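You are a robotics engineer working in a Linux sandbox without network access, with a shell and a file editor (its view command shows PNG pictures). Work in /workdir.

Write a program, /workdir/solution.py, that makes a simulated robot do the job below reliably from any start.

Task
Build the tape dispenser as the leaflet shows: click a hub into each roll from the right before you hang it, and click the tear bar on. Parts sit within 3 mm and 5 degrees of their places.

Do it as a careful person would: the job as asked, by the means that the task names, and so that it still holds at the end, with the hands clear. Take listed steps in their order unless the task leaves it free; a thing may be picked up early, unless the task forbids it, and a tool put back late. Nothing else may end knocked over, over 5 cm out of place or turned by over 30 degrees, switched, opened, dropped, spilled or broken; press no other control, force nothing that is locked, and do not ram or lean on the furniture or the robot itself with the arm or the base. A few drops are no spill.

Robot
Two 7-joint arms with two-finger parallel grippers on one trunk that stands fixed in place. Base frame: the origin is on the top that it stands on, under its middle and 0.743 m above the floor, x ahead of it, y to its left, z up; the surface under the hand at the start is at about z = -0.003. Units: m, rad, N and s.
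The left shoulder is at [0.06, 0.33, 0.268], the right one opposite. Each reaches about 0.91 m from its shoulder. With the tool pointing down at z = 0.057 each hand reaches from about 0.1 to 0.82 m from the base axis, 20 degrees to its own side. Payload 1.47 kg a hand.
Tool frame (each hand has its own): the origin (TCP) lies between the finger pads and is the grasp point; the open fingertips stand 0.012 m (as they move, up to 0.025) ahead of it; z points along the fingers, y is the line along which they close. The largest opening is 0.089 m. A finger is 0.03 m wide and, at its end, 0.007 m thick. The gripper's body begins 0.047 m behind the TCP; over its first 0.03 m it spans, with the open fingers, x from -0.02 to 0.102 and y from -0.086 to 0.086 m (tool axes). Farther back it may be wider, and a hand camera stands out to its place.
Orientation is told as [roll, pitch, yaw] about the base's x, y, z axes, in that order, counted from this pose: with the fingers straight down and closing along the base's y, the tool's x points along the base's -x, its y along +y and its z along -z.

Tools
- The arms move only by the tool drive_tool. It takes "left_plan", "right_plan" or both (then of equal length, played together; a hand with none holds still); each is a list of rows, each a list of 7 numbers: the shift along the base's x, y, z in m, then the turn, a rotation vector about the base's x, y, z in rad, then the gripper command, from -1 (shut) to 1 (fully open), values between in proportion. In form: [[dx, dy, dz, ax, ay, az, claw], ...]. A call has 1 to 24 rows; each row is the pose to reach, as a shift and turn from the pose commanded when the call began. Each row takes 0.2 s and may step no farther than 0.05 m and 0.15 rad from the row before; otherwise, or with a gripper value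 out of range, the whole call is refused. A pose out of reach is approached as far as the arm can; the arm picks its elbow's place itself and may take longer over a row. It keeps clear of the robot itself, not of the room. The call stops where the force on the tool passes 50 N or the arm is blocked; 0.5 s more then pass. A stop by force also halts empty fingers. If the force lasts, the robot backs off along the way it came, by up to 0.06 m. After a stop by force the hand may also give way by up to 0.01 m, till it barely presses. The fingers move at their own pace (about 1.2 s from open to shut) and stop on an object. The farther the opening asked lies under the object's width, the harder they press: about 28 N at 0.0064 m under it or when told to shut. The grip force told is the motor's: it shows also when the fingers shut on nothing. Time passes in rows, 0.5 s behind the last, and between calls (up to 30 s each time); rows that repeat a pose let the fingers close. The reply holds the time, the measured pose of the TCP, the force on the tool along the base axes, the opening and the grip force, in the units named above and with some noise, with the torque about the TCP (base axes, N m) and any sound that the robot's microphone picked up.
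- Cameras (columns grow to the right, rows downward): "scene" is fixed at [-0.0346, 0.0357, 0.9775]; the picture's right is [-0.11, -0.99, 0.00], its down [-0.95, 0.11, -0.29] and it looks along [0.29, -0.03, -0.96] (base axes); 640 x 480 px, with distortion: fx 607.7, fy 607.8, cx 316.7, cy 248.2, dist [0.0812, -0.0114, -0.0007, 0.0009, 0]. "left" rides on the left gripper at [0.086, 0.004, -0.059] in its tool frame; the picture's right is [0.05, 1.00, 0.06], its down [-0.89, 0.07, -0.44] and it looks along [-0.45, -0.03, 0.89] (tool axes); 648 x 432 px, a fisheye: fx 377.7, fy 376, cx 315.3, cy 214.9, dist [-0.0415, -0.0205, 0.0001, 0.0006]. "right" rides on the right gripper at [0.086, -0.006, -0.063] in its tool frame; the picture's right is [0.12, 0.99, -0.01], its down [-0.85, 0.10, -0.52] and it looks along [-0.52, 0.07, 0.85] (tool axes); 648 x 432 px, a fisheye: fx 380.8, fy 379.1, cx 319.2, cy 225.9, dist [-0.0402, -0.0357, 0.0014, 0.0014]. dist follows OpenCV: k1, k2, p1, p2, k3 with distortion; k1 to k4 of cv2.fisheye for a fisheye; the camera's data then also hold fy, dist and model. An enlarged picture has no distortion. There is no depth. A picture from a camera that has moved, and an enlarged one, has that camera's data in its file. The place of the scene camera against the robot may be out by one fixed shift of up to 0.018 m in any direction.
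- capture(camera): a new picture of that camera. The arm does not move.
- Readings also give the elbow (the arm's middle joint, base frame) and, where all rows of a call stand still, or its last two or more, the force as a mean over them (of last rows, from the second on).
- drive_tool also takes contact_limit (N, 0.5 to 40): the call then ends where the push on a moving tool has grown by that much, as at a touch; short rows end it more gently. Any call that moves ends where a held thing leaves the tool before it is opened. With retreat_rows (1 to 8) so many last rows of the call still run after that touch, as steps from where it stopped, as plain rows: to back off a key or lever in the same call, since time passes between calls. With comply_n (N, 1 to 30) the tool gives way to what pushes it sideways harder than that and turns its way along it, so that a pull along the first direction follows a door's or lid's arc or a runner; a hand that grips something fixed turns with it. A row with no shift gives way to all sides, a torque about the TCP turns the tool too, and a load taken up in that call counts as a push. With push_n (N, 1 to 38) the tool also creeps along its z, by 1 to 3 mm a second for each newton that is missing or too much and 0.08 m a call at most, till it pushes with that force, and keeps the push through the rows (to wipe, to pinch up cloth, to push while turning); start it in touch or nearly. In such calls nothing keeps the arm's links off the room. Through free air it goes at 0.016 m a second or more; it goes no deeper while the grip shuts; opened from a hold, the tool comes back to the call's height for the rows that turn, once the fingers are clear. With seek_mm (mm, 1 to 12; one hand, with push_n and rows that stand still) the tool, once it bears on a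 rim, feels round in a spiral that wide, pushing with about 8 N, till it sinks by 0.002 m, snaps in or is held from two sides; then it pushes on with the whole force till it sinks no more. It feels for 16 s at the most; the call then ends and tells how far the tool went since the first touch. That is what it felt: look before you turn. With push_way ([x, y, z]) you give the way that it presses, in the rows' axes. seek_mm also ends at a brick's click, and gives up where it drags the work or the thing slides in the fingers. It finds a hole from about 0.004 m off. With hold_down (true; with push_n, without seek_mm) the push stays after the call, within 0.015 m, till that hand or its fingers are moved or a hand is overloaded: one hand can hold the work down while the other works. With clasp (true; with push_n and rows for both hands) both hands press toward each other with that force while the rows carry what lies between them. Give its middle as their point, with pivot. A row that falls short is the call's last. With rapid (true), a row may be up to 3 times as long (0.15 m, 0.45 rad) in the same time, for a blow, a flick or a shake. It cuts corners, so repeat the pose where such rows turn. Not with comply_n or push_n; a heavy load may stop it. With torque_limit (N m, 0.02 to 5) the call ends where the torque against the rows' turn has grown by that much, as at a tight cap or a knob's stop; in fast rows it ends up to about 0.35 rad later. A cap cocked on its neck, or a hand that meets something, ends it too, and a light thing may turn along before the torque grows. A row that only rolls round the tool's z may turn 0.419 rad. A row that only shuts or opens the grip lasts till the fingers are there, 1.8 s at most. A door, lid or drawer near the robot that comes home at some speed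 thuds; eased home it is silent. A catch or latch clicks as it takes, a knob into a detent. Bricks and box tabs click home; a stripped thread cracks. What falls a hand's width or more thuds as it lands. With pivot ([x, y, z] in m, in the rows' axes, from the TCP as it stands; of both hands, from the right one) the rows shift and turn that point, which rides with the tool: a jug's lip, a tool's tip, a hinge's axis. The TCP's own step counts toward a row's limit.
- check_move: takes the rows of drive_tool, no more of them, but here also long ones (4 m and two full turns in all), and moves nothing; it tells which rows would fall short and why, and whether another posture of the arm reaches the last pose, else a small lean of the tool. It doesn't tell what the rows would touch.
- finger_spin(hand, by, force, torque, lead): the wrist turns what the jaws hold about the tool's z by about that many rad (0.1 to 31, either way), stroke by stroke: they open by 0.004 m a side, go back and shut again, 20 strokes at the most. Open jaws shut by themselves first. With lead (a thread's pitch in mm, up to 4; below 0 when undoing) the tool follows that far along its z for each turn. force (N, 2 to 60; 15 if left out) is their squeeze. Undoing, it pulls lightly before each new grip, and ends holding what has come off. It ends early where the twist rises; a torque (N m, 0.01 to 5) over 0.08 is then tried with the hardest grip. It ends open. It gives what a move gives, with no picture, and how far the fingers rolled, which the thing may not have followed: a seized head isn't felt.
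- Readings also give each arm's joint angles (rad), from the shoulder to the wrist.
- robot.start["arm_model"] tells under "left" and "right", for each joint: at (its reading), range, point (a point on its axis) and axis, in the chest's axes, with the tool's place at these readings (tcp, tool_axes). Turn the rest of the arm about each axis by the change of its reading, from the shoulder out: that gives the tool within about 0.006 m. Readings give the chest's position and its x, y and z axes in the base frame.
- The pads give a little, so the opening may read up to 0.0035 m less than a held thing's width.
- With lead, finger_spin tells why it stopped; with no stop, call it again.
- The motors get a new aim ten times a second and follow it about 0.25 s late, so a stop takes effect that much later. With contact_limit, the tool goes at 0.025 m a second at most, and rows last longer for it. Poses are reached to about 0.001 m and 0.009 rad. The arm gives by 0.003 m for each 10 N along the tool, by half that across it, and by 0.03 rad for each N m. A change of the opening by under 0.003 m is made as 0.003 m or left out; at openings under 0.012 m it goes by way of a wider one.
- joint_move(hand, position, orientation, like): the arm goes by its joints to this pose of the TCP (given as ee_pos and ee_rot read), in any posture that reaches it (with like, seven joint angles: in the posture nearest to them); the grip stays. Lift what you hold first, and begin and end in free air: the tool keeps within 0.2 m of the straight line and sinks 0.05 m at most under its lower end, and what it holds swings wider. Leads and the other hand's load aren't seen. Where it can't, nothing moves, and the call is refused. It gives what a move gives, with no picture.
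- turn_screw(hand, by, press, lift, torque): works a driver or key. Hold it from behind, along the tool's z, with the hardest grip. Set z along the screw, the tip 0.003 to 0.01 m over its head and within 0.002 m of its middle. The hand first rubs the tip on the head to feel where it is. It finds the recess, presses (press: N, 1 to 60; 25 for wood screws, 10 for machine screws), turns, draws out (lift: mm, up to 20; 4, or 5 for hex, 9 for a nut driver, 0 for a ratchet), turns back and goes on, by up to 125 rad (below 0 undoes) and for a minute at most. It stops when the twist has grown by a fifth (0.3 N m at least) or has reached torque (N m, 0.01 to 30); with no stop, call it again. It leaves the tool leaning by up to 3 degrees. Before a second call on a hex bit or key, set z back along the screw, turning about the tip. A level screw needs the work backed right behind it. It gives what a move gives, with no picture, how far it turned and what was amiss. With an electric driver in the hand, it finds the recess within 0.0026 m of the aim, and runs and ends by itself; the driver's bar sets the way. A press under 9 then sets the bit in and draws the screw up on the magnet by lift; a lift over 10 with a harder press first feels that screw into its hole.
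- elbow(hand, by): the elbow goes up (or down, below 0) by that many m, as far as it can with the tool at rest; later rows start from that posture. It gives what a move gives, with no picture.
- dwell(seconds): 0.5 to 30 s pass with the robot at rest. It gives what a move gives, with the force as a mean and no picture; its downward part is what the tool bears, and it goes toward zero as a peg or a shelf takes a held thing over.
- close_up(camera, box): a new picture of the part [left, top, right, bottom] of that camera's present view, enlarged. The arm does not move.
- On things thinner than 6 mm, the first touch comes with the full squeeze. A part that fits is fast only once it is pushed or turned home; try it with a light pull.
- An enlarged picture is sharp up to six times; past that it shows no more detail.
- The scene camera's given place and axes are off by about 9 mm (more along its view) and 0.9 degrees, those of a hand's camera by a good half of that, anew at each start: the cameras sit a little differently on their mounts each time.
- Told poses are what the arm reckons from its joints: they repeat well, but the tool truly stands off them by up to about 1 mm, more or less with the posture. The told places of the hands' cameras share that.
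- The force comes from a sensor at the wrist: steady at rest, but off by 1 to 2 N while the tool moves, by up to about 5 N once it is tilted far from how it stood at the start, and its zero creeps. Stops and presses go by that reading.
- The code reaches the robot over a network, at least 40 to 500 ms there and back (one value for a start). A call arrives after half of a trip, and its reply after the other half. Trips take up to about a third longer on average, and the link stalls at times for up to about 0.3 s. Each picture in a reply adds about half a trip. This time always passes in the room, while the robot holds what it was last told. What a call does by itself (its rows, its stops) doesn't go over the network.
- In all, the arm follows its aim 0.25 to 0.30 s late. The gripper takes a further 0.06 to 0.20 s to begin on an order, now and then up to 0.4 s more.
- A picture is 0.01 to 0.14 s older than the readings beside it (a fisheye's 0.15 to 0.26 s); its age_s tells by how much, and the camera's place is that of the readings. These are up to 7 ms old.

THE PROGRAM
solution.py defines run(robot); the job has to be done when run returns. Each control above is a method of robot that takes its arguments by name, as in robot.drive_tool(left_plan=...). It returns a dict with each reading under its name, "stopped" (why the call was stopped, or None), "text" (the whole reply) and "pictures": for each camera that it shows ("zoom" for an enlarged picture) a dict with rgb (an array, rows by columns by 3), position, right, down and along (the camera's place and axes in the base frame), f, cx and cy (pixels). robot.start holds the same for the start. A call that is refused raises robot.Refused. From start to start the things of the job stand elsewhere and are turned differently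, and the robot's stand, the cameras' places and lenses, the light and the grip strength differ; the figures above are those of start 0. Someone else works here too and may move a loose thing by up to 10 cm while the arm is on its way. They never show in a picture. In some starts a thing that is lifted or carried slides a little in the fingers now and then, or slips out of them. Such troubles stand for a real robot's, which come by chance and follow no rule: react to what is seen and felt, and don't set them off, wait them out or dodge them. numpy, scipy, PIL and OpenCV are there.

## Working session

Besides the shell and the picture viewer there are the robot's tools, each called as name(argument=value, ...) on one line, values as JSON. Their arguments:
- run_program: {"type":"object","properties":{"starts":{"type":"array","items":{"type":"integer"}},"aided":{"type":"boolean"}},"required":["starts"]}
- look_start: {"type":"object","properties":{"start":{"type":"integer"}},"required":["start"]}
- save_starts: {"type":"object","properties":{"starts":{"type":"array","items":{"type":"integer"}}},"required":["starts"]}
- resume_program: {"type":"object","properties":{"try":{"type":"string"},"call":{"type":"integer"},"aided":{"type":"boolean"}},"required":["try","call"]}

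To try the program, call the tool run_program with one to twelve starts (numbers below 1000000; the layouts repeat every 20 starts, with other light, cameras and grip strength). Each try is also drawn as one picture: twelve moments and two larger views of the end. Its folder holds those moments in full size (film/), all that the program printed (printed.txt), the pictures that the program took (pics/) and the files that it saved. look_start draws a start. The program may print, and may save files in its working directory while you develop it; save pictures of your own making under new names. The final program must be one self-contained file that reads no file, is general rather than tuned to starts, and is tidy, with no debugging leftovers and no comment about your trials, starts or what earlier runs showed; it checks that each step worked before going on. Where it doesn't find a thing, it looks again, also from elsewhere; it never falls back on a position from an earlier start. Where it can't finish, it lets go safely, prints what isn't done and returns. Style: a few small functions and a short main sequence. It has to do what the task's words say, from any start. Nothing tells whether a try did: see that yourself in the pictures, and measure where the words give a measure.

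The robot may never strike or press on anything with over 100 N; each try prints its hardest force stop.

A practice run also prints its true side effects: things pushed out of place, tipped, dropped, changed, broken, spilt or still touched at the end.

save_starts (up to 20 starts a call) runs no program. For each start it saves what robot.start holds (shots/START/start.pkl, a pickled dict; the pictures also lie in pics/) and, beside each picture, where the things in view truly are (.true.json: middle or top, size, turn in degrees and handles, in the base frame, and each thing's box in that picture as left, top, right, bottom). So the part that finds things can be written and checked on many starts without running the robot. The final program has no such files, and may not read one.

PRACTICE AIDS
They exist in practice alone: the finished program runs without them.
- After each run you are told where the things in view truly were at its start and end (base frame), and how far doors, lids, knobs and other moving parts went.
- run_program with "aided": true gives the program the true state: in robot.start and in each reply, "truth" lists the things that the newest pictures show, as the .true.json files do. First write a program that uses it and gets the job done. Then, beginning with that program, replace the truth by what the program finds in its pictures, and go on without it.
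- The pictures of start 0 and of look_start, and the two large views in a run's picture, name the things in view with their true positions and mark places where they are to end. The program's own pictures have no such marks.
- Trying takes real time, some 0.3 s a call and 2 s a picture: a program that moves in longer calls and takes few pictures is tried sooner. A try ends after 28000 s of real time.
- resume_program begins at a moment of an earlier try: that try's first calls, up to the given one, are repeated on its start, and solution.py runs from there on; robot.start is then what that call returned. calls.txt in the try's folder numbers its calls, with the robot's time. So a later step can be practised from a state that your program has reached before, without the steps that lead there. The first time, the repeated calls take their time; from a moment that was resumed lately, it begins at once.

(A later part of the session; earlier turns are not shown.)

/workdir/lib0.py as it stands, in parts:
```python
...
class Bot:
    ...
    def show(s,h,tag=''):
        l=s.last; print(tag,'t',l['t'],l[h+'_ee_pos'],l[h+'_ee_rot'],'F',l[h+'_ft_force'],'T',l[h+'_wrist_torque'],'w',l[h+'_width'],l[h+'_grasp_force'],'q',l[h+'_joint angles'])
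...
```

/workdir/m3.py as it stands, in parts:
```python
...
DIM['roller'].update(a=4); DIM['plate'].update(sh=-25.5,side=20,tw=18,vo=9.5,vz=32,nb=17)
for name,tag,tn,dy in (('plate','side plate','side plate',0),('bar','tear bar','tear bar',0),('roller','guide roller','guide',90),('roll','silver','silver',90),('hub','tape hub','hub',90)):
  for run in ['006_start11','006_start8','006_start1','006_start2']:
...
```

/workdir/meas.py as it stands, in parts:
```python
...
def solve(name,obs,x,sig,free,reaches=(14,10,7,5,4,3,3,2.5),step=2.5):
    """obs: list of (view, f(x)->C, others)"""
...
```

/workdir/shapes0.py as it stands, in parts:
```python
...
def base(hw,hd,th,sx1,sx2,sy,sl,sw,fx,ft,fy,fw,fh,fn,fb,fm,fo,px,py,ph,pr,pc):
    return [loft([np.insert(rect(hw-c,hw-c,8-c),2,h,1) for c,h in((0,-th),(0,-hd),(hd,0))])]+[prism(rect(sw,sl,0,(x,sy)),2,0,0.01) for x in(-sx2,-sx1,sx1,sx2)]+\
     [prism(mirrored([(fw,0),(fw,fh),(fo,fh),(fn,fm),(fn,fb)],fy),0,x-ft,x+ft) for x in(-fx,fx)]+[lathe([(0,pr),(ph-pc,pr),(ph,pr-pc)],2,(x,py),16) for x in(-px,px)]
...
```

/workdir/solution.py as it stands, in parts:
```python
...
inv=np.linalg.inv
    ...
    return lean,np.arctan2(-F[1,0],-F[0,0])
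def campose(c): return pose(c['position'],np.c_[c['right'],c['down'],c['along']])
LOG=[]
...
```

View /workdir/v/a.png

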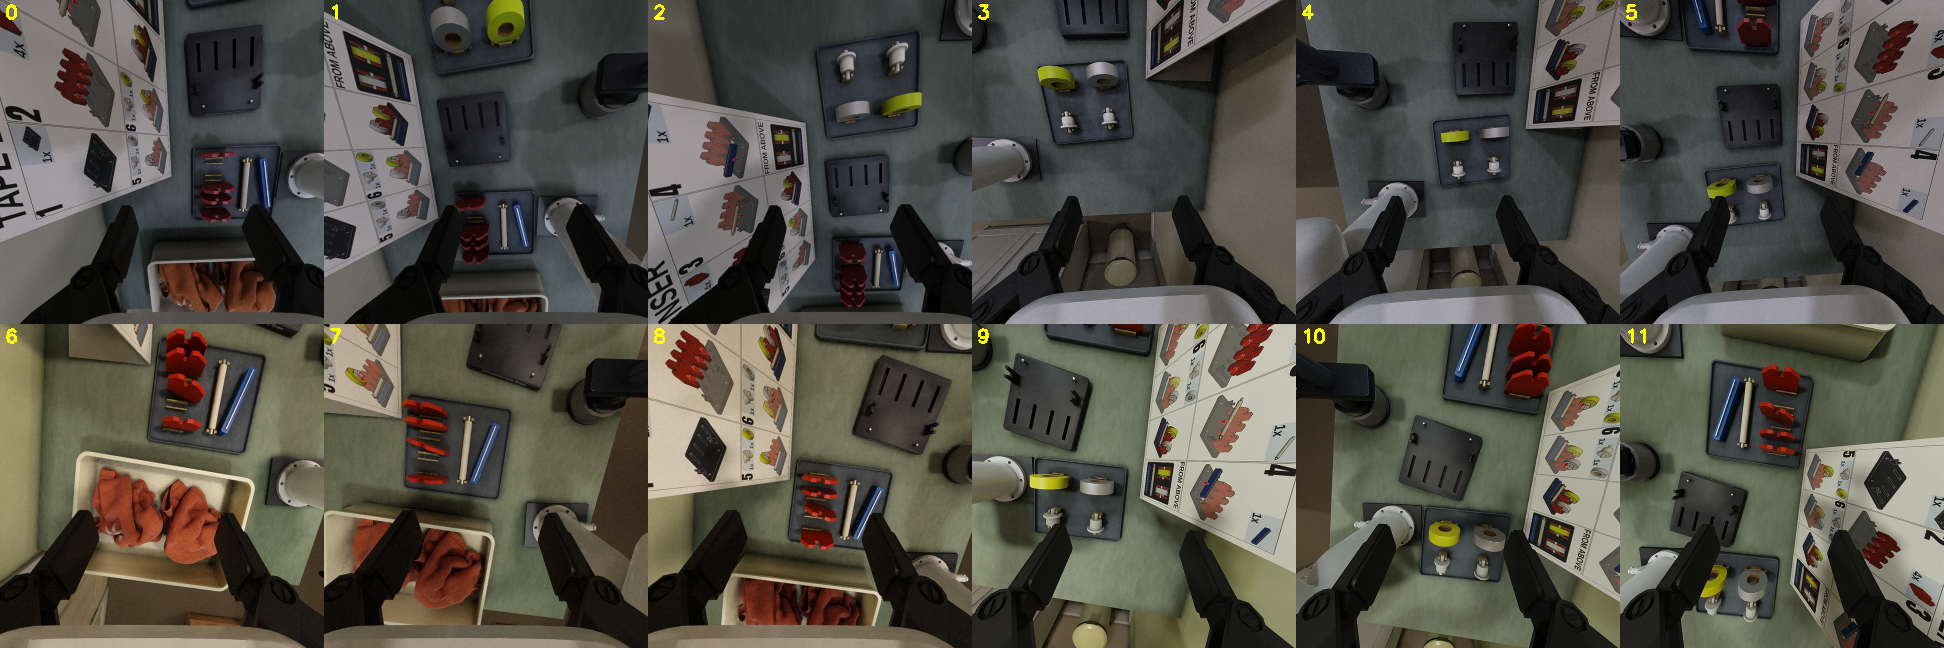

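```bash
cd /workdir; cat > src/1_shapes.py <<'E'
"""Builds the tape dispenser as its leaflet shows.

Parts are found by laying models of their edges over the hand cameras' pictures, again just
before each grip and each insertion. Poses are 4x4 matrices in m. The parts' own measures are
in mm at nominal size; the kit's true size is measured on its base.
"""
from dataclasses import dataclass
from functools import lru_cache
from itertools import product

import cv2
import numpy as np
from numpy import pi
from numpy.linalg import inv, norm
from scipy.spatial import Delaunay
from scipy.spatial.transform import Rotation

MM = 0.001
X, Y, Z = np.eye(3)
DOWN = np.diag([-1.0, 1.0, -1.0])
WIDE_OPEN = 0.089


class Setback(Exception):
    """A step did not work; it may be tried again after a new look."""


# ---------------------------------------------------------------- geometry

def turn(vector):
    return Rotation.from_rotvec(vector).as_matrix()


def rotvec(matrix):
    return Rotation.from_matrix(matrix).as_rotvec()


def wrap(angle):
    return (angle + pi) % (2 * pi) - pi


def pose(place=(0, 0, 0), axes=np.eye(3)):
    matrix = np.eye(4)
    matrix[:3, :3], matrix[:3, 3] = axes, place
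    return matrix


def apply(matrix, points):
    return points @ matrix[:3, :3].T + matrix[:3, 3]


def raised(matrix, height):
    return pose(Z * height) @ matrix


def swing(start, end):
    """Rotation vector of the shortest turn from one direction to another."""
    axis = np.cross(start, end)
    return axis / max(norm(axis), 1e-9) * np.arctan2(norm(axis), start @ end)


def lean_and_yaw(tool):
    lean = swing(-Z, tool[:3, 2])
    ahead = -turn(-lean) @ tool[:3, 0]
    return lean, np.arctan2(ahead[1], ahead[0])


def grid(*spans):
    return np.stack(np.meshgrid(*spans), -1).reshape(-1, len(spans))


def span(reach, step):
    return np.arange(-int(reach / step), int(reach / step) + 1) * step


# ---------------------------------------------------------------- models

def loft(rings):
    """Corners and outward triangles of the closed skin over a stack of flat rings."""
    rings = np.array(rings, float)
    levels, count, _ = rings.shape
    this = np.arange(count)
    after = (this + 1) % count
    band = np.r_[np.c_[this, after, after + count], np.c_[this, after + count, this + count]]
    faces = np.vstack([band + level * count for level in range(levels - 1)])
    if np.allclose(rings[0], rings[-1]):
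        faces %= (levels - 1) * count
    else:
        flat = np.float32(np.delete(rings[0], np.ptp(rings[0], axis=0).argmin(), 1))
        cap = np.sort([face for face in Delaunay(flat).simplices
                       if cv2.pointPolygonTest(flat, flat[face].mean(0).tolist(), False) > 0])
        faces = np.vstack([faces, cap[:, ::-1], cap + (levels - 1) * count])
    corners = rings.reshape(-1, 3)
    return corners, faces if np.linalg.det(corners[faces]).sum() > 0 else faces[:, ::-1]


def prism(outline, axis, start, end):
    return loft([np.insert(np.array(outline, float), axis, level, 1) for level in (start, end)])


def lathe(profile, axis=0, centre=(0, 0), sides=32):
    angles = np.arange(sides) * 2 * pi / sides
    circle = np.c_[np.cos(angles), np.sin(angles)]
    return loft([np.insert(radius * circle + centre, axis, level, 1) for level, radius in profile])


def oblong(half_u, half_v, radius=0, centre=(0, 0)):
    arc = np.linspace(0, pi / 2, 5 if radius else 1)
    return np.vstack([np.c_[u * (half_u - radius) + radius * np.cos(arc + k * pi / 2),
                            v * (half_v - radius) + radius * np.sin(arc + k * pi / 2)]
                      for k, (u, v) in enumerate([(1, 1), (-1, 1), (-1, -1), (1, -1)])]) + centre


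def mirrored(half, middle=0):
    return [(middle + u, v) for u, v in half] + [(middle - u, v) for u, v in half[::-1]]


class Shape:
    """A union of solids, with points strung along its edges."""

    def __init__(self, solids, spacing=1.5):
        firsts = np.cumsum([0] + [len(corners) for corners, _ in solids])
        faces = np.vstack([own + first for (_, own), first in zip(solids, firsts)])
        self.corners = np.vstack([corners for corners, _ in solids]) * MM
        self.boxes = [(corners.min(0) * MM, corners.max(0) * MM) for corners, _ in solids]
        self.radius = norm(self.corners, axis=1).max()
        self.triangles = self.corners[faces]
        normals = np.cross(*(self.triangles[:, k] - self.triangles[:, 0] for k in (1, 2)))
        normals /= norm(normals, axis=1, keepdims=True) + 1e-18
        owner = {(face[k - 1], face[k]): i for i, face in enumerate(faces) for k in range(3)}
        rows, run = [], 0
        for (a, b), left in owner.items():
            right = owner.get((b, a), left)
            if a < b and normals[left] @ normals[right] < 0.9999:
                edge = self.corners[b] - self.corners[a]
                count, run = divmod(run + norm(edge) / (spacing * MM), 1)
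                rows += [(self.corners[a] + edge * (k + 0.5) / count, edge / norm(edge),
                          normals[left], normals[right]) for k in range(int(count))]
        self.points, self.ways, self.left, self.right = np.array(rows).transpose(1, 0, 2)
        self.sharp = (self.left * self.right).sum(1) < 0.8

    def distance(self, points):
        """Roughly how near the nearest of the points comes; below 0 inside."""
        return min(np.maximum(low - points, points - high).max(1).min() for low, high in self.boxes)


def fingertip(opening):
    """How far the fingertips stand ahead of the TCP; they swing on 55 mm links."""
    return np.sqrt(0.0547 ** 2 - (opening / 2 - 0.0095) ** 2) - 0.030


@lru_cache(maxsize=None)
def gripper(opening_mm):
    """The room that fingers, palm, camera and wrist take up, in the tool frame."""
    half, tip = opening_mm / 2, fingertip(opening_mm * MM) / MM
    solids = [prism(oblong(20, 50), 2, -77, -47), prism(oblong(17, 20, 0, (86, 0)), 2, -85, -45),
              prism(oblong(39, 60), 2, -150, -77), prism(oblong(45, 45), 2, -290, -150)]
    link = [(half + 1, tip - 40), (half + 19, tip - 40), (62 + half * 0.55, -60), (half / 3, -60)]
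    for side in (1, -1):
        solids += [prism(oblong(15.5, 4, 0, (0, side * (half + 4))), 2, tip - 45, tip),
                   prism(oblong(9, 3.5, 0, (0, side * (half + 11))), 2, tip - 45, tip - 13),
                   prism(np.array(link) * (side, 1), 0, -18, 18)]
    return Shape(solids, 4)


FINGERTIPS = Shape([prism(outline, 1, side * inner, side * outer) for side in (1, -1)
                    for outline, inner, outer in [(oblong(14.7, 21, 2.9, (0.7, -11.2)), 44.5, 47.3),
                                                  (oblong(14.7, 26, 4.1, (0.7, -13.7)), 47.3, 52.4)]], 1)
FINGER_ROOTS = Shape([prism(outline, 1, side * inner, side * 60) for side in (1, -1)
                      for outline, inner in [(oblong(16, 25, 0, (0, -26)), 51.5),
                                             (oblong(19, 12, 0, (0, -38)), 43)]], 10)


@dataclass(eq=False)
class Grip:
    """A way to hold a part, in the part's frame."""
    closing: np.ndarray
    approach: np.ndarray
    tips: tuple          # the point between the fingertips
    width: float
    gap: float = 5       # room left by each finger on the way in
    cost: float = 0

    def tools(self, scale):
        """The two tool poses, half a turn apart, that give this grip."""
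        place = np.array(self.tips) * MM * scale - self.approach * fingertip(self.width * MM * scale)
        return [pose(place, np.c_[np.cross(way, self.approach), way, self.approach])
                for way in (self.closing, -self.closing)]


@dataclass(eq=False)
class Kind:
    """A sort of part. Its frame is that of the built dispenser: x right, y back, z up."""
    shape: Shape
    colour: str
    floor: float = 0         # height over the table at which it rests in its tray
    ups: tuple = (Z,)        # the axes that can point up while it rests
    round: bool = False      # alike all round x
    reversible: bool = True  # alike after half a turn about z
    entry: float = 0         # how far it goes down into its seat
    grips: tuple = ()        # for setting it in
    lying_grips: tuple = ()  # for taking it up when it lies on another face


SLOTS = (-64.45, -22.15, 22.15, 64.45)
SLOT_Y, FORK_Y, PIN_Y, BASE_HEIGHT = 38.2, -32.2, -73.4, 18
FORK = mirrored([(12, 0), (12, 30.3), (7.5, 30.3), (4.6, 25.5), (4.6, 18.2)], FORK_Y)
BASE = Kind(Shape([prism(oblong(90, 90, 8), 2, -BASE_HEIGHT, 0)]
                  + [prism(oblong(4.3, 30.35, 0, (x, SLOT_Y)), 2, 0, 0.01) for x in SLOTS]
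                  + [prism(FORK, 0, x - 2.9, x + 2.9) for x in (-74.4, 74.4)]
                  + [lathe([(0, 2.9), (11.3, 2.9), (12.3, 1.9)], 2, (x, PIN_Y), 16)
                     for x in (-60.3, 60.3)], 3), "dark", reversible=False)
LEAFLET = Kind(Shape([prism(oblong(210, 147.3), 2, -2, 0)], 6), "pale", reversible=False)
PLATE = Kind(Shape([prism(mirrored([(40.1, -27.5), (40.1, 18.5), (20.1, 37.5), (9, 37.5),
                                    (5.6, 31.9), (5.6, 18.5)]), 0, -3.96, 3.96),
                    loft([np.insert(oblong(x, y), 2, z, 1)
                          for x, y, z in [(2.5, 28, -37.5), (3.9, 30, -34.5), (3.9, 30, -27.5)]])]),
             "red", 6, (Z, X), entry=10,
             grips=(Grip(X, -Z, (0, 0, 10), 8), Grip(X, -Z, (0, 0, 10), 8, 2.5, 0.3),
                    Grip(X, -Z, (0, 0, 26), 8, 2.3, 1)),
             lying_grips=tuple(Grip(Y, s * X, (s * 2.8, 0, -8), 80) for s in (1, -1)))
ROLLER = Kind(Shape([lathe([(-80.8, 4), (-69.3, 4), (-69.3, 8.07), (69.3, 8.07), (69.3, 4),
                            (80.8, 4)], sides=24)], 2),
              "pale", 14, round=True, entry=12, grips=(Grip(Y, -Z, (0, 0, -6.5), 16),))
BAR = Kind(Shape([prism(oblong(75.2, 8.8, 3.5), 2, -14.5, 9.2), prism(oblong(68.2, 1.2), 2, 9.2, 14.3)]),
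           "blue", 6, (Z, Y), entry=12, grips=(Grip(Y, -Z, (0, 0, -11), 18),),
           lying_grips=tuple(Grip(Z, s * Y, (x, s * 7.5, 0), 29) for s in (1, -1) for x in (42, -42)))
ROLL = Shape([lathe([(-12.5, 16.8), (-12.5, 40), (12.5, 40), (12.5, 16.8), (-12.5, 16.8)], sides=40)])
YELLOW, SILVER = (Kind(ROLL, colour, 6, (Z, X), round=True, entry=55,
                       grips=(Grip(X, -Z, (0, 0, 23.5), 25),),
                       lying_grips=tuple(Grip(Y, s * X, (s * 8, 0, 0), 80) for s in (1, -1)))
                  for colour in ("yellow", "grey"))
HUB = Kind(Shape([lathe([(-28.3, 5.05), (-14.1, 5.05), (-14.1, 13), (-10, 15.75), (10, 15.75),
                         (10, 21.4), (15.2, 21.4), (15.2, 5.05), (28.3, 5.05)])], 1),
           "grey", 11, (Z, turn(Y * 0.31) @ Z, turn(Y * -0.89) @ Z), round=True, reversible=False,
           grips=(Grip(Y, -Z, (21.5, 0, -7), 44),))


@dataclass(eq=False)
class Part:
    name: str
    kind: Kind
    scale: float = 1.0
    pose: np.ndarray = None   # None while its whereabouts are unknown
    seat: np.ndarray = None   # its pose on the dispenser's base, once it is set in

    def sized(self, matrix=None):
        return (self.pose if matrix is None else matrix) @ pose(axes=np.eye(3) * self.scale)


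E
cat > src/2_vision.py <<'E'
# ---------------------------------------------------------------- seeing

def colour_mask(image, colour):
    hue, saturation, value = cv2.split(cv2.cvtColor(image, cv2.COLOR_RGB2HSV))
    usual = np.median(value)
    if colour == "red":
        return ((hue > 330) | (hue < 22)) & (saturation > 0.55) & (value > 12)
    if colour == "blue":
        return (hue > 195) & (hue < 250) & (saturation > 0.42) & (value > 25)
    if colour == "yellow":
        return (hue > 42) & (hue < 85) & (saturation > 0.4) & (value > 35)
    if colour == "dark":
        return (value < 1.5 * usual) & ((saturation < 0.4) | (value < 30))
    return (saturation < 0.4) & (value > usual * (1.0 if colour == "pale" else 0.6))


class View:
    """An enlarged picture of a hand camera, with the hand's state when it was taken."""

    def __init__(self, picture, hand):
        self.image = cv2.GaussianBlur(np.float32(picture["rgb"]), (0, 0), 0.9)
        self.focal = picture["f"]
        self.centre = np.array([picture["cx"], picture["cy"]]) - 0.5
        self.size = np.array(self.image.shape[1::-1])
        self.hand = hand
        self.tool = camera_pose(picture) @ inv(hand.told_mount)
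        self.gripper = gripper(round(hand.opening / MM))
        self.masks = {}

    @property
    def from_tool(self):
        return inv(self.hand.mount)

    @property
    def from_world(self):
        return inv(self.tool @ self.hand.mount)

    def pixels(self, points):
        return points[..., :2] / np.maximum(points[..., 2:], 0.002) * self.focal + self.centre

    def cells(self, pixels):
        cells = np.clip(pixels + 0.5, 0, self.size - 1).astype(int)
        return cells[..., 1], cells[..., 0]

    def mask(self, colour):
        if colour not in self.masks:
            self.masks[colour] = colour_mask(self.image, colour)
        return self.masks[colour]

    def blind(self):
        """Where the hand itself fills the picture, and the picture's border."""
        blind = np.pad(np.zeros(self.size[::-1] - 2, np.uint8), 1, constant_values=1)
        for triangle in apply(self.from_tool, self.gripper.triangles):
            if triangle[:, 2].min() > 0.025:
                cv2.fillConvexPoly(blind, np.int32(self.pixels(triangle)), 1)
        return blind > 0

    def borders(self, colour, blur):
        """For 16 outward directions: how near each pixel is to an edge with the colour inside."""
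        bright = np.sqrt(self.image * 255)
        du, dv = (cv2.Sobel(bright, cv2.CV_32F, *order) for order in ((1, 0), (0, 1)))
        rows, columns = np.nonzero(cv2.Canny(np.uint8(bright), 18, 36, L2gradient=True))
        du, dv = du[rows, columns], dv[rows, columns]
        angle = np.arctan2(2 * (du * dv).sum(1), (du * du - dv * dv).sum(1)) / 2
        maps = []
        for way in np.arange(16) * pi / 8:
            inside = self.cells(np.c_[columns - 2.5 * np.cos(way), rows - 2.5 * np.sin(way)])
            chosen = (abs(np.sin(angle - way)) < 0.35) & self.mask(colour)[inside]
            blank = np.ones(self.image.shape[:2], np.uint8)
            blank[rows[chosen], columns[chosen]] = 0
            distance = np.minimum(cv2.distanceTransform(blank, cv2.DIST_L2, 3), 1000)
            maps.append(np.maximum(1 - distance / np.float32(2 * blur), 0))
        return np.array(maps)

    def edges_near(self, pixels, normals, reach):
        """Offset along each normal to the likeliest edge, and how clear that edge is."""
        steps = np.arange(-int(reach) - 2, int(reach) + 3)
        lines = pixels[:, None] + steps[:, None] * normals[:, None]
        sideways = (normals[:, ::-1] * (1, -1))[:, None]
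        profile = sum(cv2.remap(self.image, np.float32(lines + side * sideways), None, cv2.INTER_LINEAR,
                                borderMode=cv2.BORDER_REPLICATE) for side in (-2, 0, 2)) / 3
        slope = norm(profile[:, 2:] - profile[:, :-2], axis=2)
        before, here, after = slope[:, :-2], slope[:, 1:-1], slope[:, 2:]
        contrast = here ** 2 / (profile[:, 2:-2].mean(2) + 10)
        clarity = ((here >= before) & (here > after) & (contrast > 0.1)) * contrast / (contrast + 1)
        best = np.arange(len(pixels)), (clarity * np.exp(-(steps[2:-2] / reach) ** 2)).argmax(1)
        fraction = 0.5 * (before - after)[best] / np.minimum((before - 2 * here + after)[best], -1e-6)
        return steps[2:-2][best[1]] + np.clip(fraction, -1, 1), clarity[best]


def camera_pose(picture):
    axes = np.c_[picture["right"], picture["down"], picture["along"]]
    return pose(picture["position"], turn(rotvec(axes)))


def hidden(points, triangles):
    """Which points lie behind one of the triangles, all in the camera's frame."""
    facing = inv(triangles[np.linalg.det(triangles) < -1e-13]).transpose(0, 2, 1)
    shares = (np.float32(facing).reshape(-1, 3) @ np.float32(points).T).reshape(len(facing), 3, -1)
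    return ((shares.min(1) > 0) & (shares.sum(1) > 1.004)).any(0)


def outline(view, shape, to_camera, screens=None):
    """A shape's edge points that face the camera, their pixels and normals, and which of them
    lie on its rim. With screens (triangles), only those that the picture really shows."""
    eye = shape.points - inv(to_camera)[:3, 3]
    left, right = (np.einsum("ij,ij->i", normals, eye) < 0 for normals in (shape.left, shape.right))
    chosen = np.flatnonzero((left != right) | (left & shape.sharp))
    if screens is not None:
        points = apply(to_camera, shape.points[chosen])
        inside = (abs(view.pixels(points) - view.size / 2) < view.size / 2 - 5).all(1)
        chosen = chosen[inside & ~hidden(points, np.vstack([apply(to_camera, shape.triangles), screens]))]
    points = shape.points[chosen]
    pixels = view.pixels(apply(to_camera, points))
    ways = view.pixels(apply(to_camera, points + MM * shape.ways[chosen])) - pixels
    normals = ways[:, ::-1] * (-1, 1) / (norm(ways, axis=1, keepdims=True) + 1e-12)
    return points, pixels, normals * np.where(left[chosen], 1, -1)[:, None], (left != right)[chosen]


class Guess:
    """A pose to be refined, and how far its shift, turn and size may be off."""

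    def __init__(self, first, shift, angle, size=()):
        self.first = first
        self.spread = np.r_[np.ones(3) * shift, np.ones(3) * angle, size] + 1e-7
        self.change = np.zeros(len(self.spread))

    def pose(self, extra=0):
        change = self.change + extra
        return pose(self.first[:3, 3] + change[:3],
                    turn(change[3:6]) @ self.first[:3, :3] * (1 + change[6:].sum()))


@dataclass
class Sight:
    """One picture's part in a fit: the way from the guess's frame to the camera, what may hide
    the shape there, and how far the arm may have stood off its told pose."""
    view: View
    to_camera: np.ndarray
    screens: np.ndarray
    slack: float = 0


def edge_equations(sight, shape, guess, slack, reach):
    """Linear equations for the changes of guess and slack that lay the shape on the edges seen."""
    view, count = sight.view, len(guess.change)

    def chain(extra):
        return slack.pose(extra[count:]) @ sight.to_camera @ guess.pose(extra[:count])

    now = chain(np.zeros(count + 6))
    points, pixels, normals, _ = outline(view, shape, now, sight.screens)
    if not len(points):
        return np.zeros((0, count + 6)), np.zeros(0), np.zeros(0), 1
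    reach = np.clip(reach * view.focal / norm(now[:3, 3]), 2.5, 30)
    slopes = [((view.pixels(apply(chain(extra), points)) - pixels) * normals).sum(1) * 1e6
              for extra in np.eye(count + 6) * 1e-6]
    return np.array(slopes).T, *view.edges_near(pixels, normals, reach), reach / 4


def refine(sights, shape, colour, guess, reach=4 * MM):
    """Lays a shape on the pictures' edges. Gives, for each picture, how many points of its rim
    are borne out and how many should show."""
    slacks = [Guess(np.eye(4), sight.slack, 2 * sight.slack) for sight in sights]
    unknowns, count = [guess, *slacks], len(guess.change)
    stiffness = np.concatenate([item.spread for item in unknowns]) ** -2
    for share in (1, 0.7, 0.45, 0.3, 0.2, 0.15):
        equations = [edge_equations(sight, shape, guess, slack, reach * share)
                     for sight, slack in zip(sights, slacks)]
        step = np.zeros(len(stiffness))
        for _ in range(6):
            matrix = np.diag(stiffness)
            pull = -stiffness * np.concatenate([item.change for item in unknowns])
            for k, (slopes, offsets, clarity, tolerance) in enumerate(equations):
                own = np.r_[:count, count + 6 * k:count + 6 * k + 6]
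                weighted = slopes.T * clarity / (1 + ((offsets - slopes @ step[own]) / tolerance) ** 2) ** 2
                matrix[np.ix_(own, own)] += weighted @ slopes
                pull[own] += weighted @ offsets
            step = np.linalg.solve(matrix, pull)
        for item, change in zip(unknowns, np.split(step, range(count, len(step), 6))):
            item.change += change
    return np.array([support(sight, shape, colour, slack.pose() @ sight.to_camera @ guess.pose())
                     for sight, slack in zip(sights, slacks)])


def support(sight, shape, colour, to_camera):
    view = sight.view
    _, pixels, normals, rim = outline(view, shape, to_camera, sight.screens)
    if not rim.any():
        return 0, 0
    offsets, clarity = view.edges_near(pixels[rim], normals[rim], 4)
    close = abs(offsets) < max(1.0, 0.5 * MM * view.focal / norm(to_camera[:3, 3]))
    coloured = view.mask(colour)[view.cells(pixels[rim] - 2.5 * normals[rim])]
    return (close * (clarity > 0.15) * (0.3 + 0.7 * coloured)).sum(), rim.sum()


def agreement(counts):
    borne_out, expected = np.reshape(counts, (-1, 2)).sum(0)
    return borne_out / (expected + 10)


def coloured_spots(views, colour, spots):
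    """The spots that have the colour close by in most of the pictures that show them."""
    votes = np.zeros(len(spots))
    for view in views:
        points = apply(view.from_world, spots)
        cells = view.cells(view.pixels(points))
        away = cv2.distanceTransform(np.uint8(~view.mask(colour)), cv2.DIST_L2, 3)[cells]
        votes += ~view.blind()[cells] * np.where(away < 0.018 * view.focal / abs(points[:, 2]), 1, -2)
    return spots[votes > 0]


def search(views, shape, colour, trials, step, count, through_hand=False):
    """The best distinct poses of a shape among trials, which pair axes with an array of places."""
    found = [np.zeros((0, 5))]
    trials = [(axes, spots) for axes, spots in trials if len(spots)]
    if not trials:
        return []
    maps = []
    for view in views:
        distance = norm(apply(view.from_world, trials[0][1].mean(0)))
        maps.append(view.borders(colour, max(2, step * view.focal / distance)))
        maps[-1][:, view.blind() & (not through_hand)] = -1
    for index, (axes, spots) in enumerate(trials):
        tiles = np.floor(spots[:, :2] / 0.15) @ (1, 100)
        for tile in np.unique(tiles):
            places = spots[tiles == tile]
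            hits, seen = sum(rim_hits(view, nearness, shape, axes, places) for view, nearness in zip(views, maps))
            score = hits / (seen + 0.5)
            best = np.argsort(-score)[:30]
            found.append(np.c_[score[best], np.full(len(best), index), places[best]])
    found, poses = np.vstack(found), []
    for _, index, *place in found[np.argsort(-found[:, 0])[:3000]]:
        trial = pose(place, trials[int(index)][0])
        if len(poses) < count and not any(norm(trial[:3, 3] - other[:3, 3]) < 3 * step
                                          and trial[:3, 0] @ other[:3, 0] > 0.8 for other in poses):
            poses.append(trial)
    return poses


def rim_hits(view, nearness, shape, axes, places):
    """For each place: the share of the shape's rim that lies on edges, and the share in view."""
    middle, from_world = places.mean(0), view.from_world
    to_camera = from_world @ pose(middle, axes)
    points, _, normals, rim = outline(view, shape, to_camera)
    some = np.flatnonzero(rim)[np.linspace(0, rim.sum() - 1, 48).astype(int)]
    ways = np.rint(np.arctan2(normals[some, 1], normals[some, 0]) * 8 / pi).astype(int) % 16
    shifted = apply(to_camera, points[some]) + ((places - middle) @ from_world[:3, :3].T)[:, None]
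    values = nearness[(ways, *view.cells(view.pixels(shifted)))]
    return np.array([np.maximum(values, 0).mean(1), (values >= 0).mean(1)])


def calibrate(hand, views):
    """Finds how the camera really sits on its hand, from the open fingers in its pictures."""
    tool = views[0].tool
    shifts = grid(*[span(0.016, 0.002)] * 3)
    results = []
    for trial in search(views[:1], FINGERTIPS, "dark", [(tool[:3, :3], apply(tool, shifts))], 0.002, 4, True):
        guess = Guess(inv(tool) @ trial, 0.005, 0.01)
        screens = apply(inv(hand.mount) @ guess.first, FINGER_ROOTS.triangles)
        counts = refine([Sight(view, view.from_tool, screens) for view in views], FINGERTIPS, "dark", guess, 2.5 * MM)
        results.append((agreement(counts), guess.pose()))
    score, fingers = max(results, key=lambda result: result[0])
    note("calibrate", hand.name, score, fingers[:3, 3] * 1000, rotvec(fingers[:3, :3]) * 1000)
    if score < 0.5:
        return False
    hand.mount = inv(fingers @ pose(axes=turn(Y * 0.003))) @ hand.mount
    return True


E
cat > src/3_hand.py <<'E'
# ---------------------------------------------------------------- moving

class Hand:
    def __init__(self, robot, name):
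        self.robot, self.name = robot, name
        self.side = 1 if name == "left" else -1
        self.reply = robot.start
        self.lens = robot.start["pictures"][name]
        self.shoulder = np.add(robot.start["chest position"], robot.start["arm_model"][name]["point"][0])
        self.told_mount = self.mount = inv(self.pose) @ camera_pose(self.lens)
        self.calibrated = False
        self.claw = 1.0
        self.part = None    # what it holds
        self.hold = None    # that part's pose in the tool frame

    def read(self, reading):
        return np.array(self.reply[f"{self.name}_{reading}"])

    @property
    def pose(self):
        return pose(self.read("ee_pos"), Rotation.from_euler("xyz", self.read("ee_rot")).as_matrix() @ DOWN)

    @property
    def opening(self):
        return float(self.read("width"))

    def middle_yaw(self, place):
        """The tool's yaw at a place when the wrist is in the middle of its range."""
        return np.arctan2(*(place - self.shoulder)[1::-1]) + self.side * pi

    def strain(self, tool):
        """A cost for poses that lean far or turn the wrist near its stop."""
        lean, yaw = lean_and_yaw(tool)
        return norm(lean) ** 2 + 4 * max(0, abs(wrap(yaw - self.middle_yaw(tool[:3, 3]))) - 2.6)

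    def route(self, goals, step, angle):
        """Poses along straight legs through the goals, turning the way that the wrist allows."""
        place, (lean, yaw) = self.pose[:3, 3], lean_and_yaw(self.pose)
        wound = self.middle_yaw(place) + self.side * self.read("joint angles")[6]
        start, poses = np.r_[place, lean, wound + wrap(yaw - wound)], []
        for goal in goals:
            lean, yaw = lean_and_yaw(goal)
            near = norm(goal[:2, 3] - start[:2]) < 0.08 and abs(wrap(yaw - start[6])) < 0.3
            middle = start[6] if near else self.middle_yaw(goal[:3, 3])
            leg = np.r_[goal[:3, 3], lean, middle + wrap(yaw - middle)] - start
            count = int(max(norm(leg[:3]) / step, (norm(leg[3:6]) + abs(leg[6])) / angle)) + 1
            for now in np.linspace(start, start + leg, count + 1)[1:]:
                poses.append(pose(now[:3], turn(now[3:6]) @ turn(Z * now[6]) @ DOWN))
            start = start + leg
        return poses

    def plan(self, poses, start):
        return {f"{self.name}_plan": [[*map(float, goal[:3, 3] - start[:3, 3]),
                                       *map(float, rotvec(goal[:3, :3] @ start[:3, :3].T)), self.claw]
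                                      for goal in poses]}

    def reaches(self, *goals):
        try:
            reply = self.robot.check_move(**self.plan(self.route(goals, 0.5, 1.0), self.pose))
        except self.robot.Refused:
            return False
        note("reach", self.name, goals[-1][:3, 3], reply["text"]) if "fall short" in reply["text"] else None
        return "fall short" not in reply["text"]

    def move(self, *goals, step=0.04, **options):
        """Drives through the goals; False if something stopped the hand."""
        start, poses = self.pose, self.route(goals, step, 0.135) + [goals[-1]]
        for first in range(0, len(poses), 24):
            self.reply = self.robot.drive_tool(**self.plan(poses[first:first + 24], start), **options)
            if self.reply["stopped"]:
                return False
            start = poses[first:first + 24][-1]
        return True

    def go(self, *goals, **options):
        """A move that has to arrive."""
        if not self.move(*goals, **options) or norm(self.pose[:3, 3] - goals[-1][:3, 3]) > 0.012:
            raise Setback(f"the {self.name} hand did not arrive ({self.reply['stopped']})")

    def settle(self, goal):
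        """Takes out what a move has left between the told pose and the goal."""
        for _ in range(3):
            miss = inv(goal) @ self.pose
            if norm(miss[:3, 3]) < 0.3 * MM and norm(rotvec(miss[:3, :3])) < 0.004:
                break
            self.go(goal, step=0.01)

    def stay(self, rows=1, **options):
        self.reply = self.robot.drive_tool(**self.plan([np.eye(4)] * rows, np.eye(4)), **options)

    def jaws(self, opening):
        self.claw = float(np.clip(2 * opening / WIDE_OPEN - 1, -1, 1))
        self.stay(3)

    def heard(self, sound):
        return any(sound in line and "sound" in line for line in self.reply["text"].splitlines())

    def photo(self, target=None, radius=None):
        """An enlarged picture of all that the camera sees, or of a ball round the target."""
        height, width = self.lens["rgb"].shape[:2]
        middle, half = np.array([width, height]) / 2, 0.41 * width
        if target is not None:
            way = apply(inv(self.pose @ self.mount), target)
            angles = way[:2] / norm(way[:2]) * np.arctan2(norm(way[:2]), way[2])
            middle = np.clip(self.lens["f"] * angles + (self.lens["cx"], self.lens["cy"]), 20, (width - 20, height - 20))
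            half = min(half, self.lens["f"] * np.arctan(radius / norm(way)))
        box = np.clip(np.r_[middle - half, middle + half], 0, [width, height] * 2)
        return View(self.robot.close_up(camera=self.name, box=box.astype(int).tolist())["pictures"]["zoom"], self)


E
cat > src/4_bench.py <<'E'
# ---------------------------------------------------------------- knowing where things are

FOUND = 0.55   # share of a part's rim that the pictures must bear out


class Bench:
    """The hands, and where the things on the table were last seen."""

    def __init__(self, robot):
        self.hands = self.left, self.right = Hand(robot, "left"), Hand(robot, "right")
        self.base, self.leaflet = Part("base", BASE), Part("leaflet", LEAFLET)
        self.parts = ([Part("side plate", PLATE) for _ in SLOTS]
                      + [Part("tear bar", BAR), Part("guide roller", ROLLER), Part("yellow roll", YELLOW),
                         Part("silver roll", SILVER), Part("hub", HUB), Part("hub", HUB)])

    @property
    def unit(self):
        """The length of a nominal millimetre in this kit."""
        return MM * self.base.scale

    @property
    def table(self):
        return self.base.pose[2, 3] - BASE_HEIGHT * self.unit

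    def other(self, hand):
        return self.right if hand is self.left else self.left

    def standing(self, *but):
        """The things whose places are known and that no hand holds."""
        but += self.left.part, self.right.part
        return [part for part in [self.base, self.leaflet, *self.parts] if part.pose is not None and part not in but]

    def loose(self, kind=None):
        return [part for part in self.parts if part.seat is None and kind in (None, part.kind)
                and part not in (self.left.part, self.right.part)]

    def sights(self, views, part):
        """The newest picture fixes the frame, so that a fit holds for the arm as it stands now."""
        others = [apply(thing.sized(), thing.kind.shape.triangles) for thing in self.standing(part)]
        return [Sight(view, view.from_world,
                      np.vstack([apply(view.from_tool, view.gripper.triangles)]
                                + [apply(view.from_world, triangles) for triangles in others]),
                      0 if view is views[-1] else 0.7 * MM) for view in views]

    def fit(self, part, first, views, shift=0.004, angle=0.1):
        """Refines a pose for a part; gives it, and what each picture makes of it."""
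        guess = Guess(part.sized(first), shift, angle * (Z if part is self.base else 1) + 0.001)
        counts = refine(self.sights(views, part), part.kind.shape, part.kind.colour, guess)
        found = guess.pose() @ pose(axes=np.eye(3) / part.scale)
        if part.kind.round:
            found[:3, :3] = found[:3, :3] @ turn(X * np.arctan2(-found[2, 1], found[2, 2]))
        return found, counts

    def confirm(self, part, views):
        """Whether the part is still about where it was; if so, its pose is brought up to date."""
        found, counts = self.fit(part, part.pose, views)
        note("confirm", part.name, counts.ravel(), (found - part.pose)[:3, 3] * 1000, rotvec(found[:3, :3] @ part.pose[:3, :3].T))
        if agreement(counts) < FOUND or (counts[-1, 1] > 40 and agreement(counts[-1]) < 0.8 * FOUND):
            return False
        self.put(part, found)
        return True

    def put(self, part, place):
        part.pose = place
        for rider in self.parts if part is self.base else ():
            if rider.seat is not None:
                rider.pose = place @ rider.seat

    def spots(self, middle, reach, step, height):
        """Places on the table round a middle, in front of the leaflet."""
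        spots = grid(span(reach[0], step) + middle[0], span(reach[1], step) + middle[1], [height])
        if self.leaflet.pose is None:
            return spots
        local = apply(inv(self.leaflet.pose), spots)
        return spots[(local[:, 2] > 0) | (abs(local[:, 0]) > 0.21)]

    def find(self, kind, views, middle, reach, ups, floors):
        """Searches the pictures for the missing parts of a kind."""
        missing = [part for part in self.loose(kind) if part.pose is None]
        if not missing:
            return
        trials, scale = [], self.base.scale
        for up, floor in product(ups, floors):
            rest = turn(swing(up, Z)) * scale
            height = self.table + floor * self.unit - (kind.shape.corners @ rest[2]).min()
            spots = coloured_spots(views, kind.colour, self.spots(middle, reach, 0.0035, height))
            circle = 0.01 if kind.round and up[0] == 1 else pi if kind.reversible and up[2] == 1 else 2 * pi
            trials += [(turn(Z * yaw) @ rest, spots) for yaw in np.arange(0, circle, 0.0055 / kind.shape.radius)]
        poses = [trial @ pose(axes=np.eye(3) / scale)
                 for trial in search(views, kind.shape, kind.colour, trials, 0.0035, 14 if kind is PLATE else 8)]
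        for part in missing:
            poses = [trial for trial in poses if self.vacant(trial, kind)]
            fits = [self.fit(part, trial, views) for trial in poses[:6]]
            fits = [(agreement(counts), found) for found, counts in fits if self.vacant(found, kind)]
            score, found = max(fits, key=lambda fit: fit[0], default=(0, None))
            note("find", part.name, [fit[0] for fit in fits], None if found is None else found[:3, 3])
            if score > FOUND:
                part.pose = found

    def vacant(self, place, kind):
        return all(norm(place[:3, 3] - part.pose[:3, 3]) > (0.012 if kind is PLATE else 0.025)
                   for part in self.standing(self.base))

    def find_large(self, part, views, spots, step, turns, angle, size=()):
        """Searches for the base or the leaflet; gives its pose, which includes its size."""
        shape, colour = part.kind.shape, part.kind.colour
        spots = coloured_spots(views, colour, spots)
        guesses = [Guess(trial, 0.006, angle, size)
                   for trial in search(views, shape, colour, [(axes, spots) for axes in turns], step, 6)]
        scores = [agreement(refine(self.sights(views, part), shape, colour, guess, 2 * step)) for guess in guesses]
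        note("find", part.name, scores)
        if max(scores, default=0) < FOUND:
            raise Setback(f"the {part.name} is not to be seen")
        return guesses[np.argmax(scores)].pose()

    def find_base(self, views):
        first = self.base.pose is None
        middle, reach = ((0.3, 0, 0.015), (0.2, 0.28)) if first else (self.base.pose[:3, 3], (0.15, 0.15))
        turns = [turn(Z * yaw) * scale for yaw in np.arange(0, 2 * pi, 0.07)
                 for scale in ((0.96, 1.04) if first else (self.base.scale,))]
        found = self.find_large(self.base, views, self.spots(middle, reach, 0.006, middle[2]), 0.006, turns,
                                0.05 * Z + 0.001, 0.03 if first else ())
        self.resize(found)

    def resize(self, sized_base):
        scale = norm(sized_base[:3, 0])
        for part in [self.base, *self.parts]:
            part.scale = scale
        self.put(self.base, sized_base @ pose(axes=np.eye(3) / scale))

    def find_leaflet(self, views):
        turns = [turn(Z * (yaw - pi / 2)) @ turn(X * pi / 3) for yaw in span(0.8, 0.04)]
        spots = self.spots((0.57, 0), (0.17, 0.35), 0.008, self.table + 0.13)
        self.leaflet.pose = self.find_large(self.leaflet, views, spots, 0.008, turns, (0.01, 0.01, 0.03))

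    def find_parts(self, kinds, views, middle=(0.31, 0), reach=(0.29, 0.56), anyhow=False):
        """Searches first for parts that rest as in their trays, then for ones that lie otherwise."""
        for kind in kinds:
            self.find(kind, views, middle, reach, kind.ups[:1], [kind.floor])
            self.find(kind, views, middle, reach, kind.ups, [3, BASE_HEIGHT])


E
cat > src/dbg.py <<'E'


# ================= development only
import pickle, time, traceback
LOGF = []
T0 = time.time()
def fmt(v):
    if isinstance(v, (float, np.floating)): return f"{v:.3f}"
    if isinstance(v, (np.ndarray, list, tuple)): return "[" + " ".join(fmt(x) for x in v) + "]"
    return str(v)
def note(*a): LOGF.append(" ".join(fmt(v) for v in a).replace(".000 ", " ").replace(".000]", "]"))
class Spy:
    def __init__(s, robot): s.r = robot; s.start = robot.start; s.Refused = robot.Refused; s.n = 0
    def __getattr__(s, name):
        def call(**k):
            s.n += 1
            rep = getattr(s.r, name)(**k)
            if name == "drive_tool":
                h = "left" if "left_plan" in k else "right"
                extra = [l for l in rep["text"].splitlines() if not l.startswith(("t:", "left_", "right_", "chest", "left joints", "right joints"))]
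                note(f"  #{s.n}", h[0], rep["t"], np.array(rep[h + "_ee_pos"]) * 1000, rep[h + "_ee_rot"], "F", str(rep[h + "_ft_force"]), "w", rep[h + "_width"] * 1000,
                     "q", str(np.round(rep[h + "_joint angles"], 1).tolist()), {a: b for a, b in k.items() if "plan" not in a} or "", *extra)
            return rep
        return call
VIEWS = []
_init = View.__init__
def _spy_init(self, picture, hand):
    _init(self, picture, hand)
    self.index = len(VIEWS)
    state = [(p.name, p.scale, p.pose, p.seat) for p in [BENCH[0].base, BENCH[0].leaflet, *BENCH[0].parts]] if BENCH else None
    VIEWS.append(dict(pic={k: v for k, v in picture.items() if k != "rgb"}, hand=hand.name, told=hand.told_mount, mount=hand.mount, opening=hand.opening, hold=hand.hold, state=state, call=getattr(hand.robot, "n", 0)))
    note("  view", self.index, hand.name)
View.__init__ = _spy_init
BENCH = []
_binit = Bench.__init__
def _spy_bench(self, robot): _binit(self, robot); BENCH[:] = [self]
Bench.__init__ = _spy_bench
_run, _print = run, print
def print(*a): note("PRINT", *a); _print(*a)
def run(robot):
    try: _run(Spy(robot))
    finally:
        for p in [BENCH[0].base, *BENCH[0].parts]:
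            if p.pose is not None: note("END", p.name, p.pose[:3, 3] * 1000, p.pose[:3, 0], p.scale)
        open("log.txt", "w").write("\n".join(LOGF) + "\n"); pickle.dump(VIEWS, open("views.pkl", "wb"))
        _print("real", round(time.time() - T0), "cpu", round(time.process_time()))
E
cat > src/t_survey.py <<'E'
SURVEY = [(0.40, 0.27, 0.4), (0.31, 0.12, 0.4), (0.37, -0.02, 0.05)]
def run(robot):
    b = Bench(robot); views = []
    for hand in b.hands:
        o = b.other(hand)
        o.move(raised(o.pose, max(0, 0.3 - o.pose[2, 3])), pose([0.42, 0.33 * o.side, 0.31], turn(Z * o.side * 0.6) @ DOWN))
        own = []
        for x, y, pitch in SURVEY:
            place = np.array([x, y * hand.side, 0.3])
            yaw = hand.side * max(0, hand.side * hand.middle_yaw(place) - 2.6)
            hand.move(pose(place, turn(Z * yaw) @ turn(Y * pitch) @ DOWN))
            own.append(hand.photo())
        views += own
E
cat > build.sh <<'E'
#!/bin/bash
# usage: build.sh extra files...   (dev build with logging)
cat src/[1-4]_*.py "$@" src/dbg.py > solution.py
E
chmod +x build.sh; ./build.sh src/t_survey.py; python3 -c "
import time;t=time.time()
import solution as s; print(time.time()-t,[len(k.shape.points) for k in (s.BASE,s.PLATE,s.ROLLER,s.BAR,s.YELLOW,s.HUB)], len(s.gripper(20).points))"
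```

```text
0.40813136100769043 [1338, 755, 2039, 1139, 1808, 2512] 1415
```

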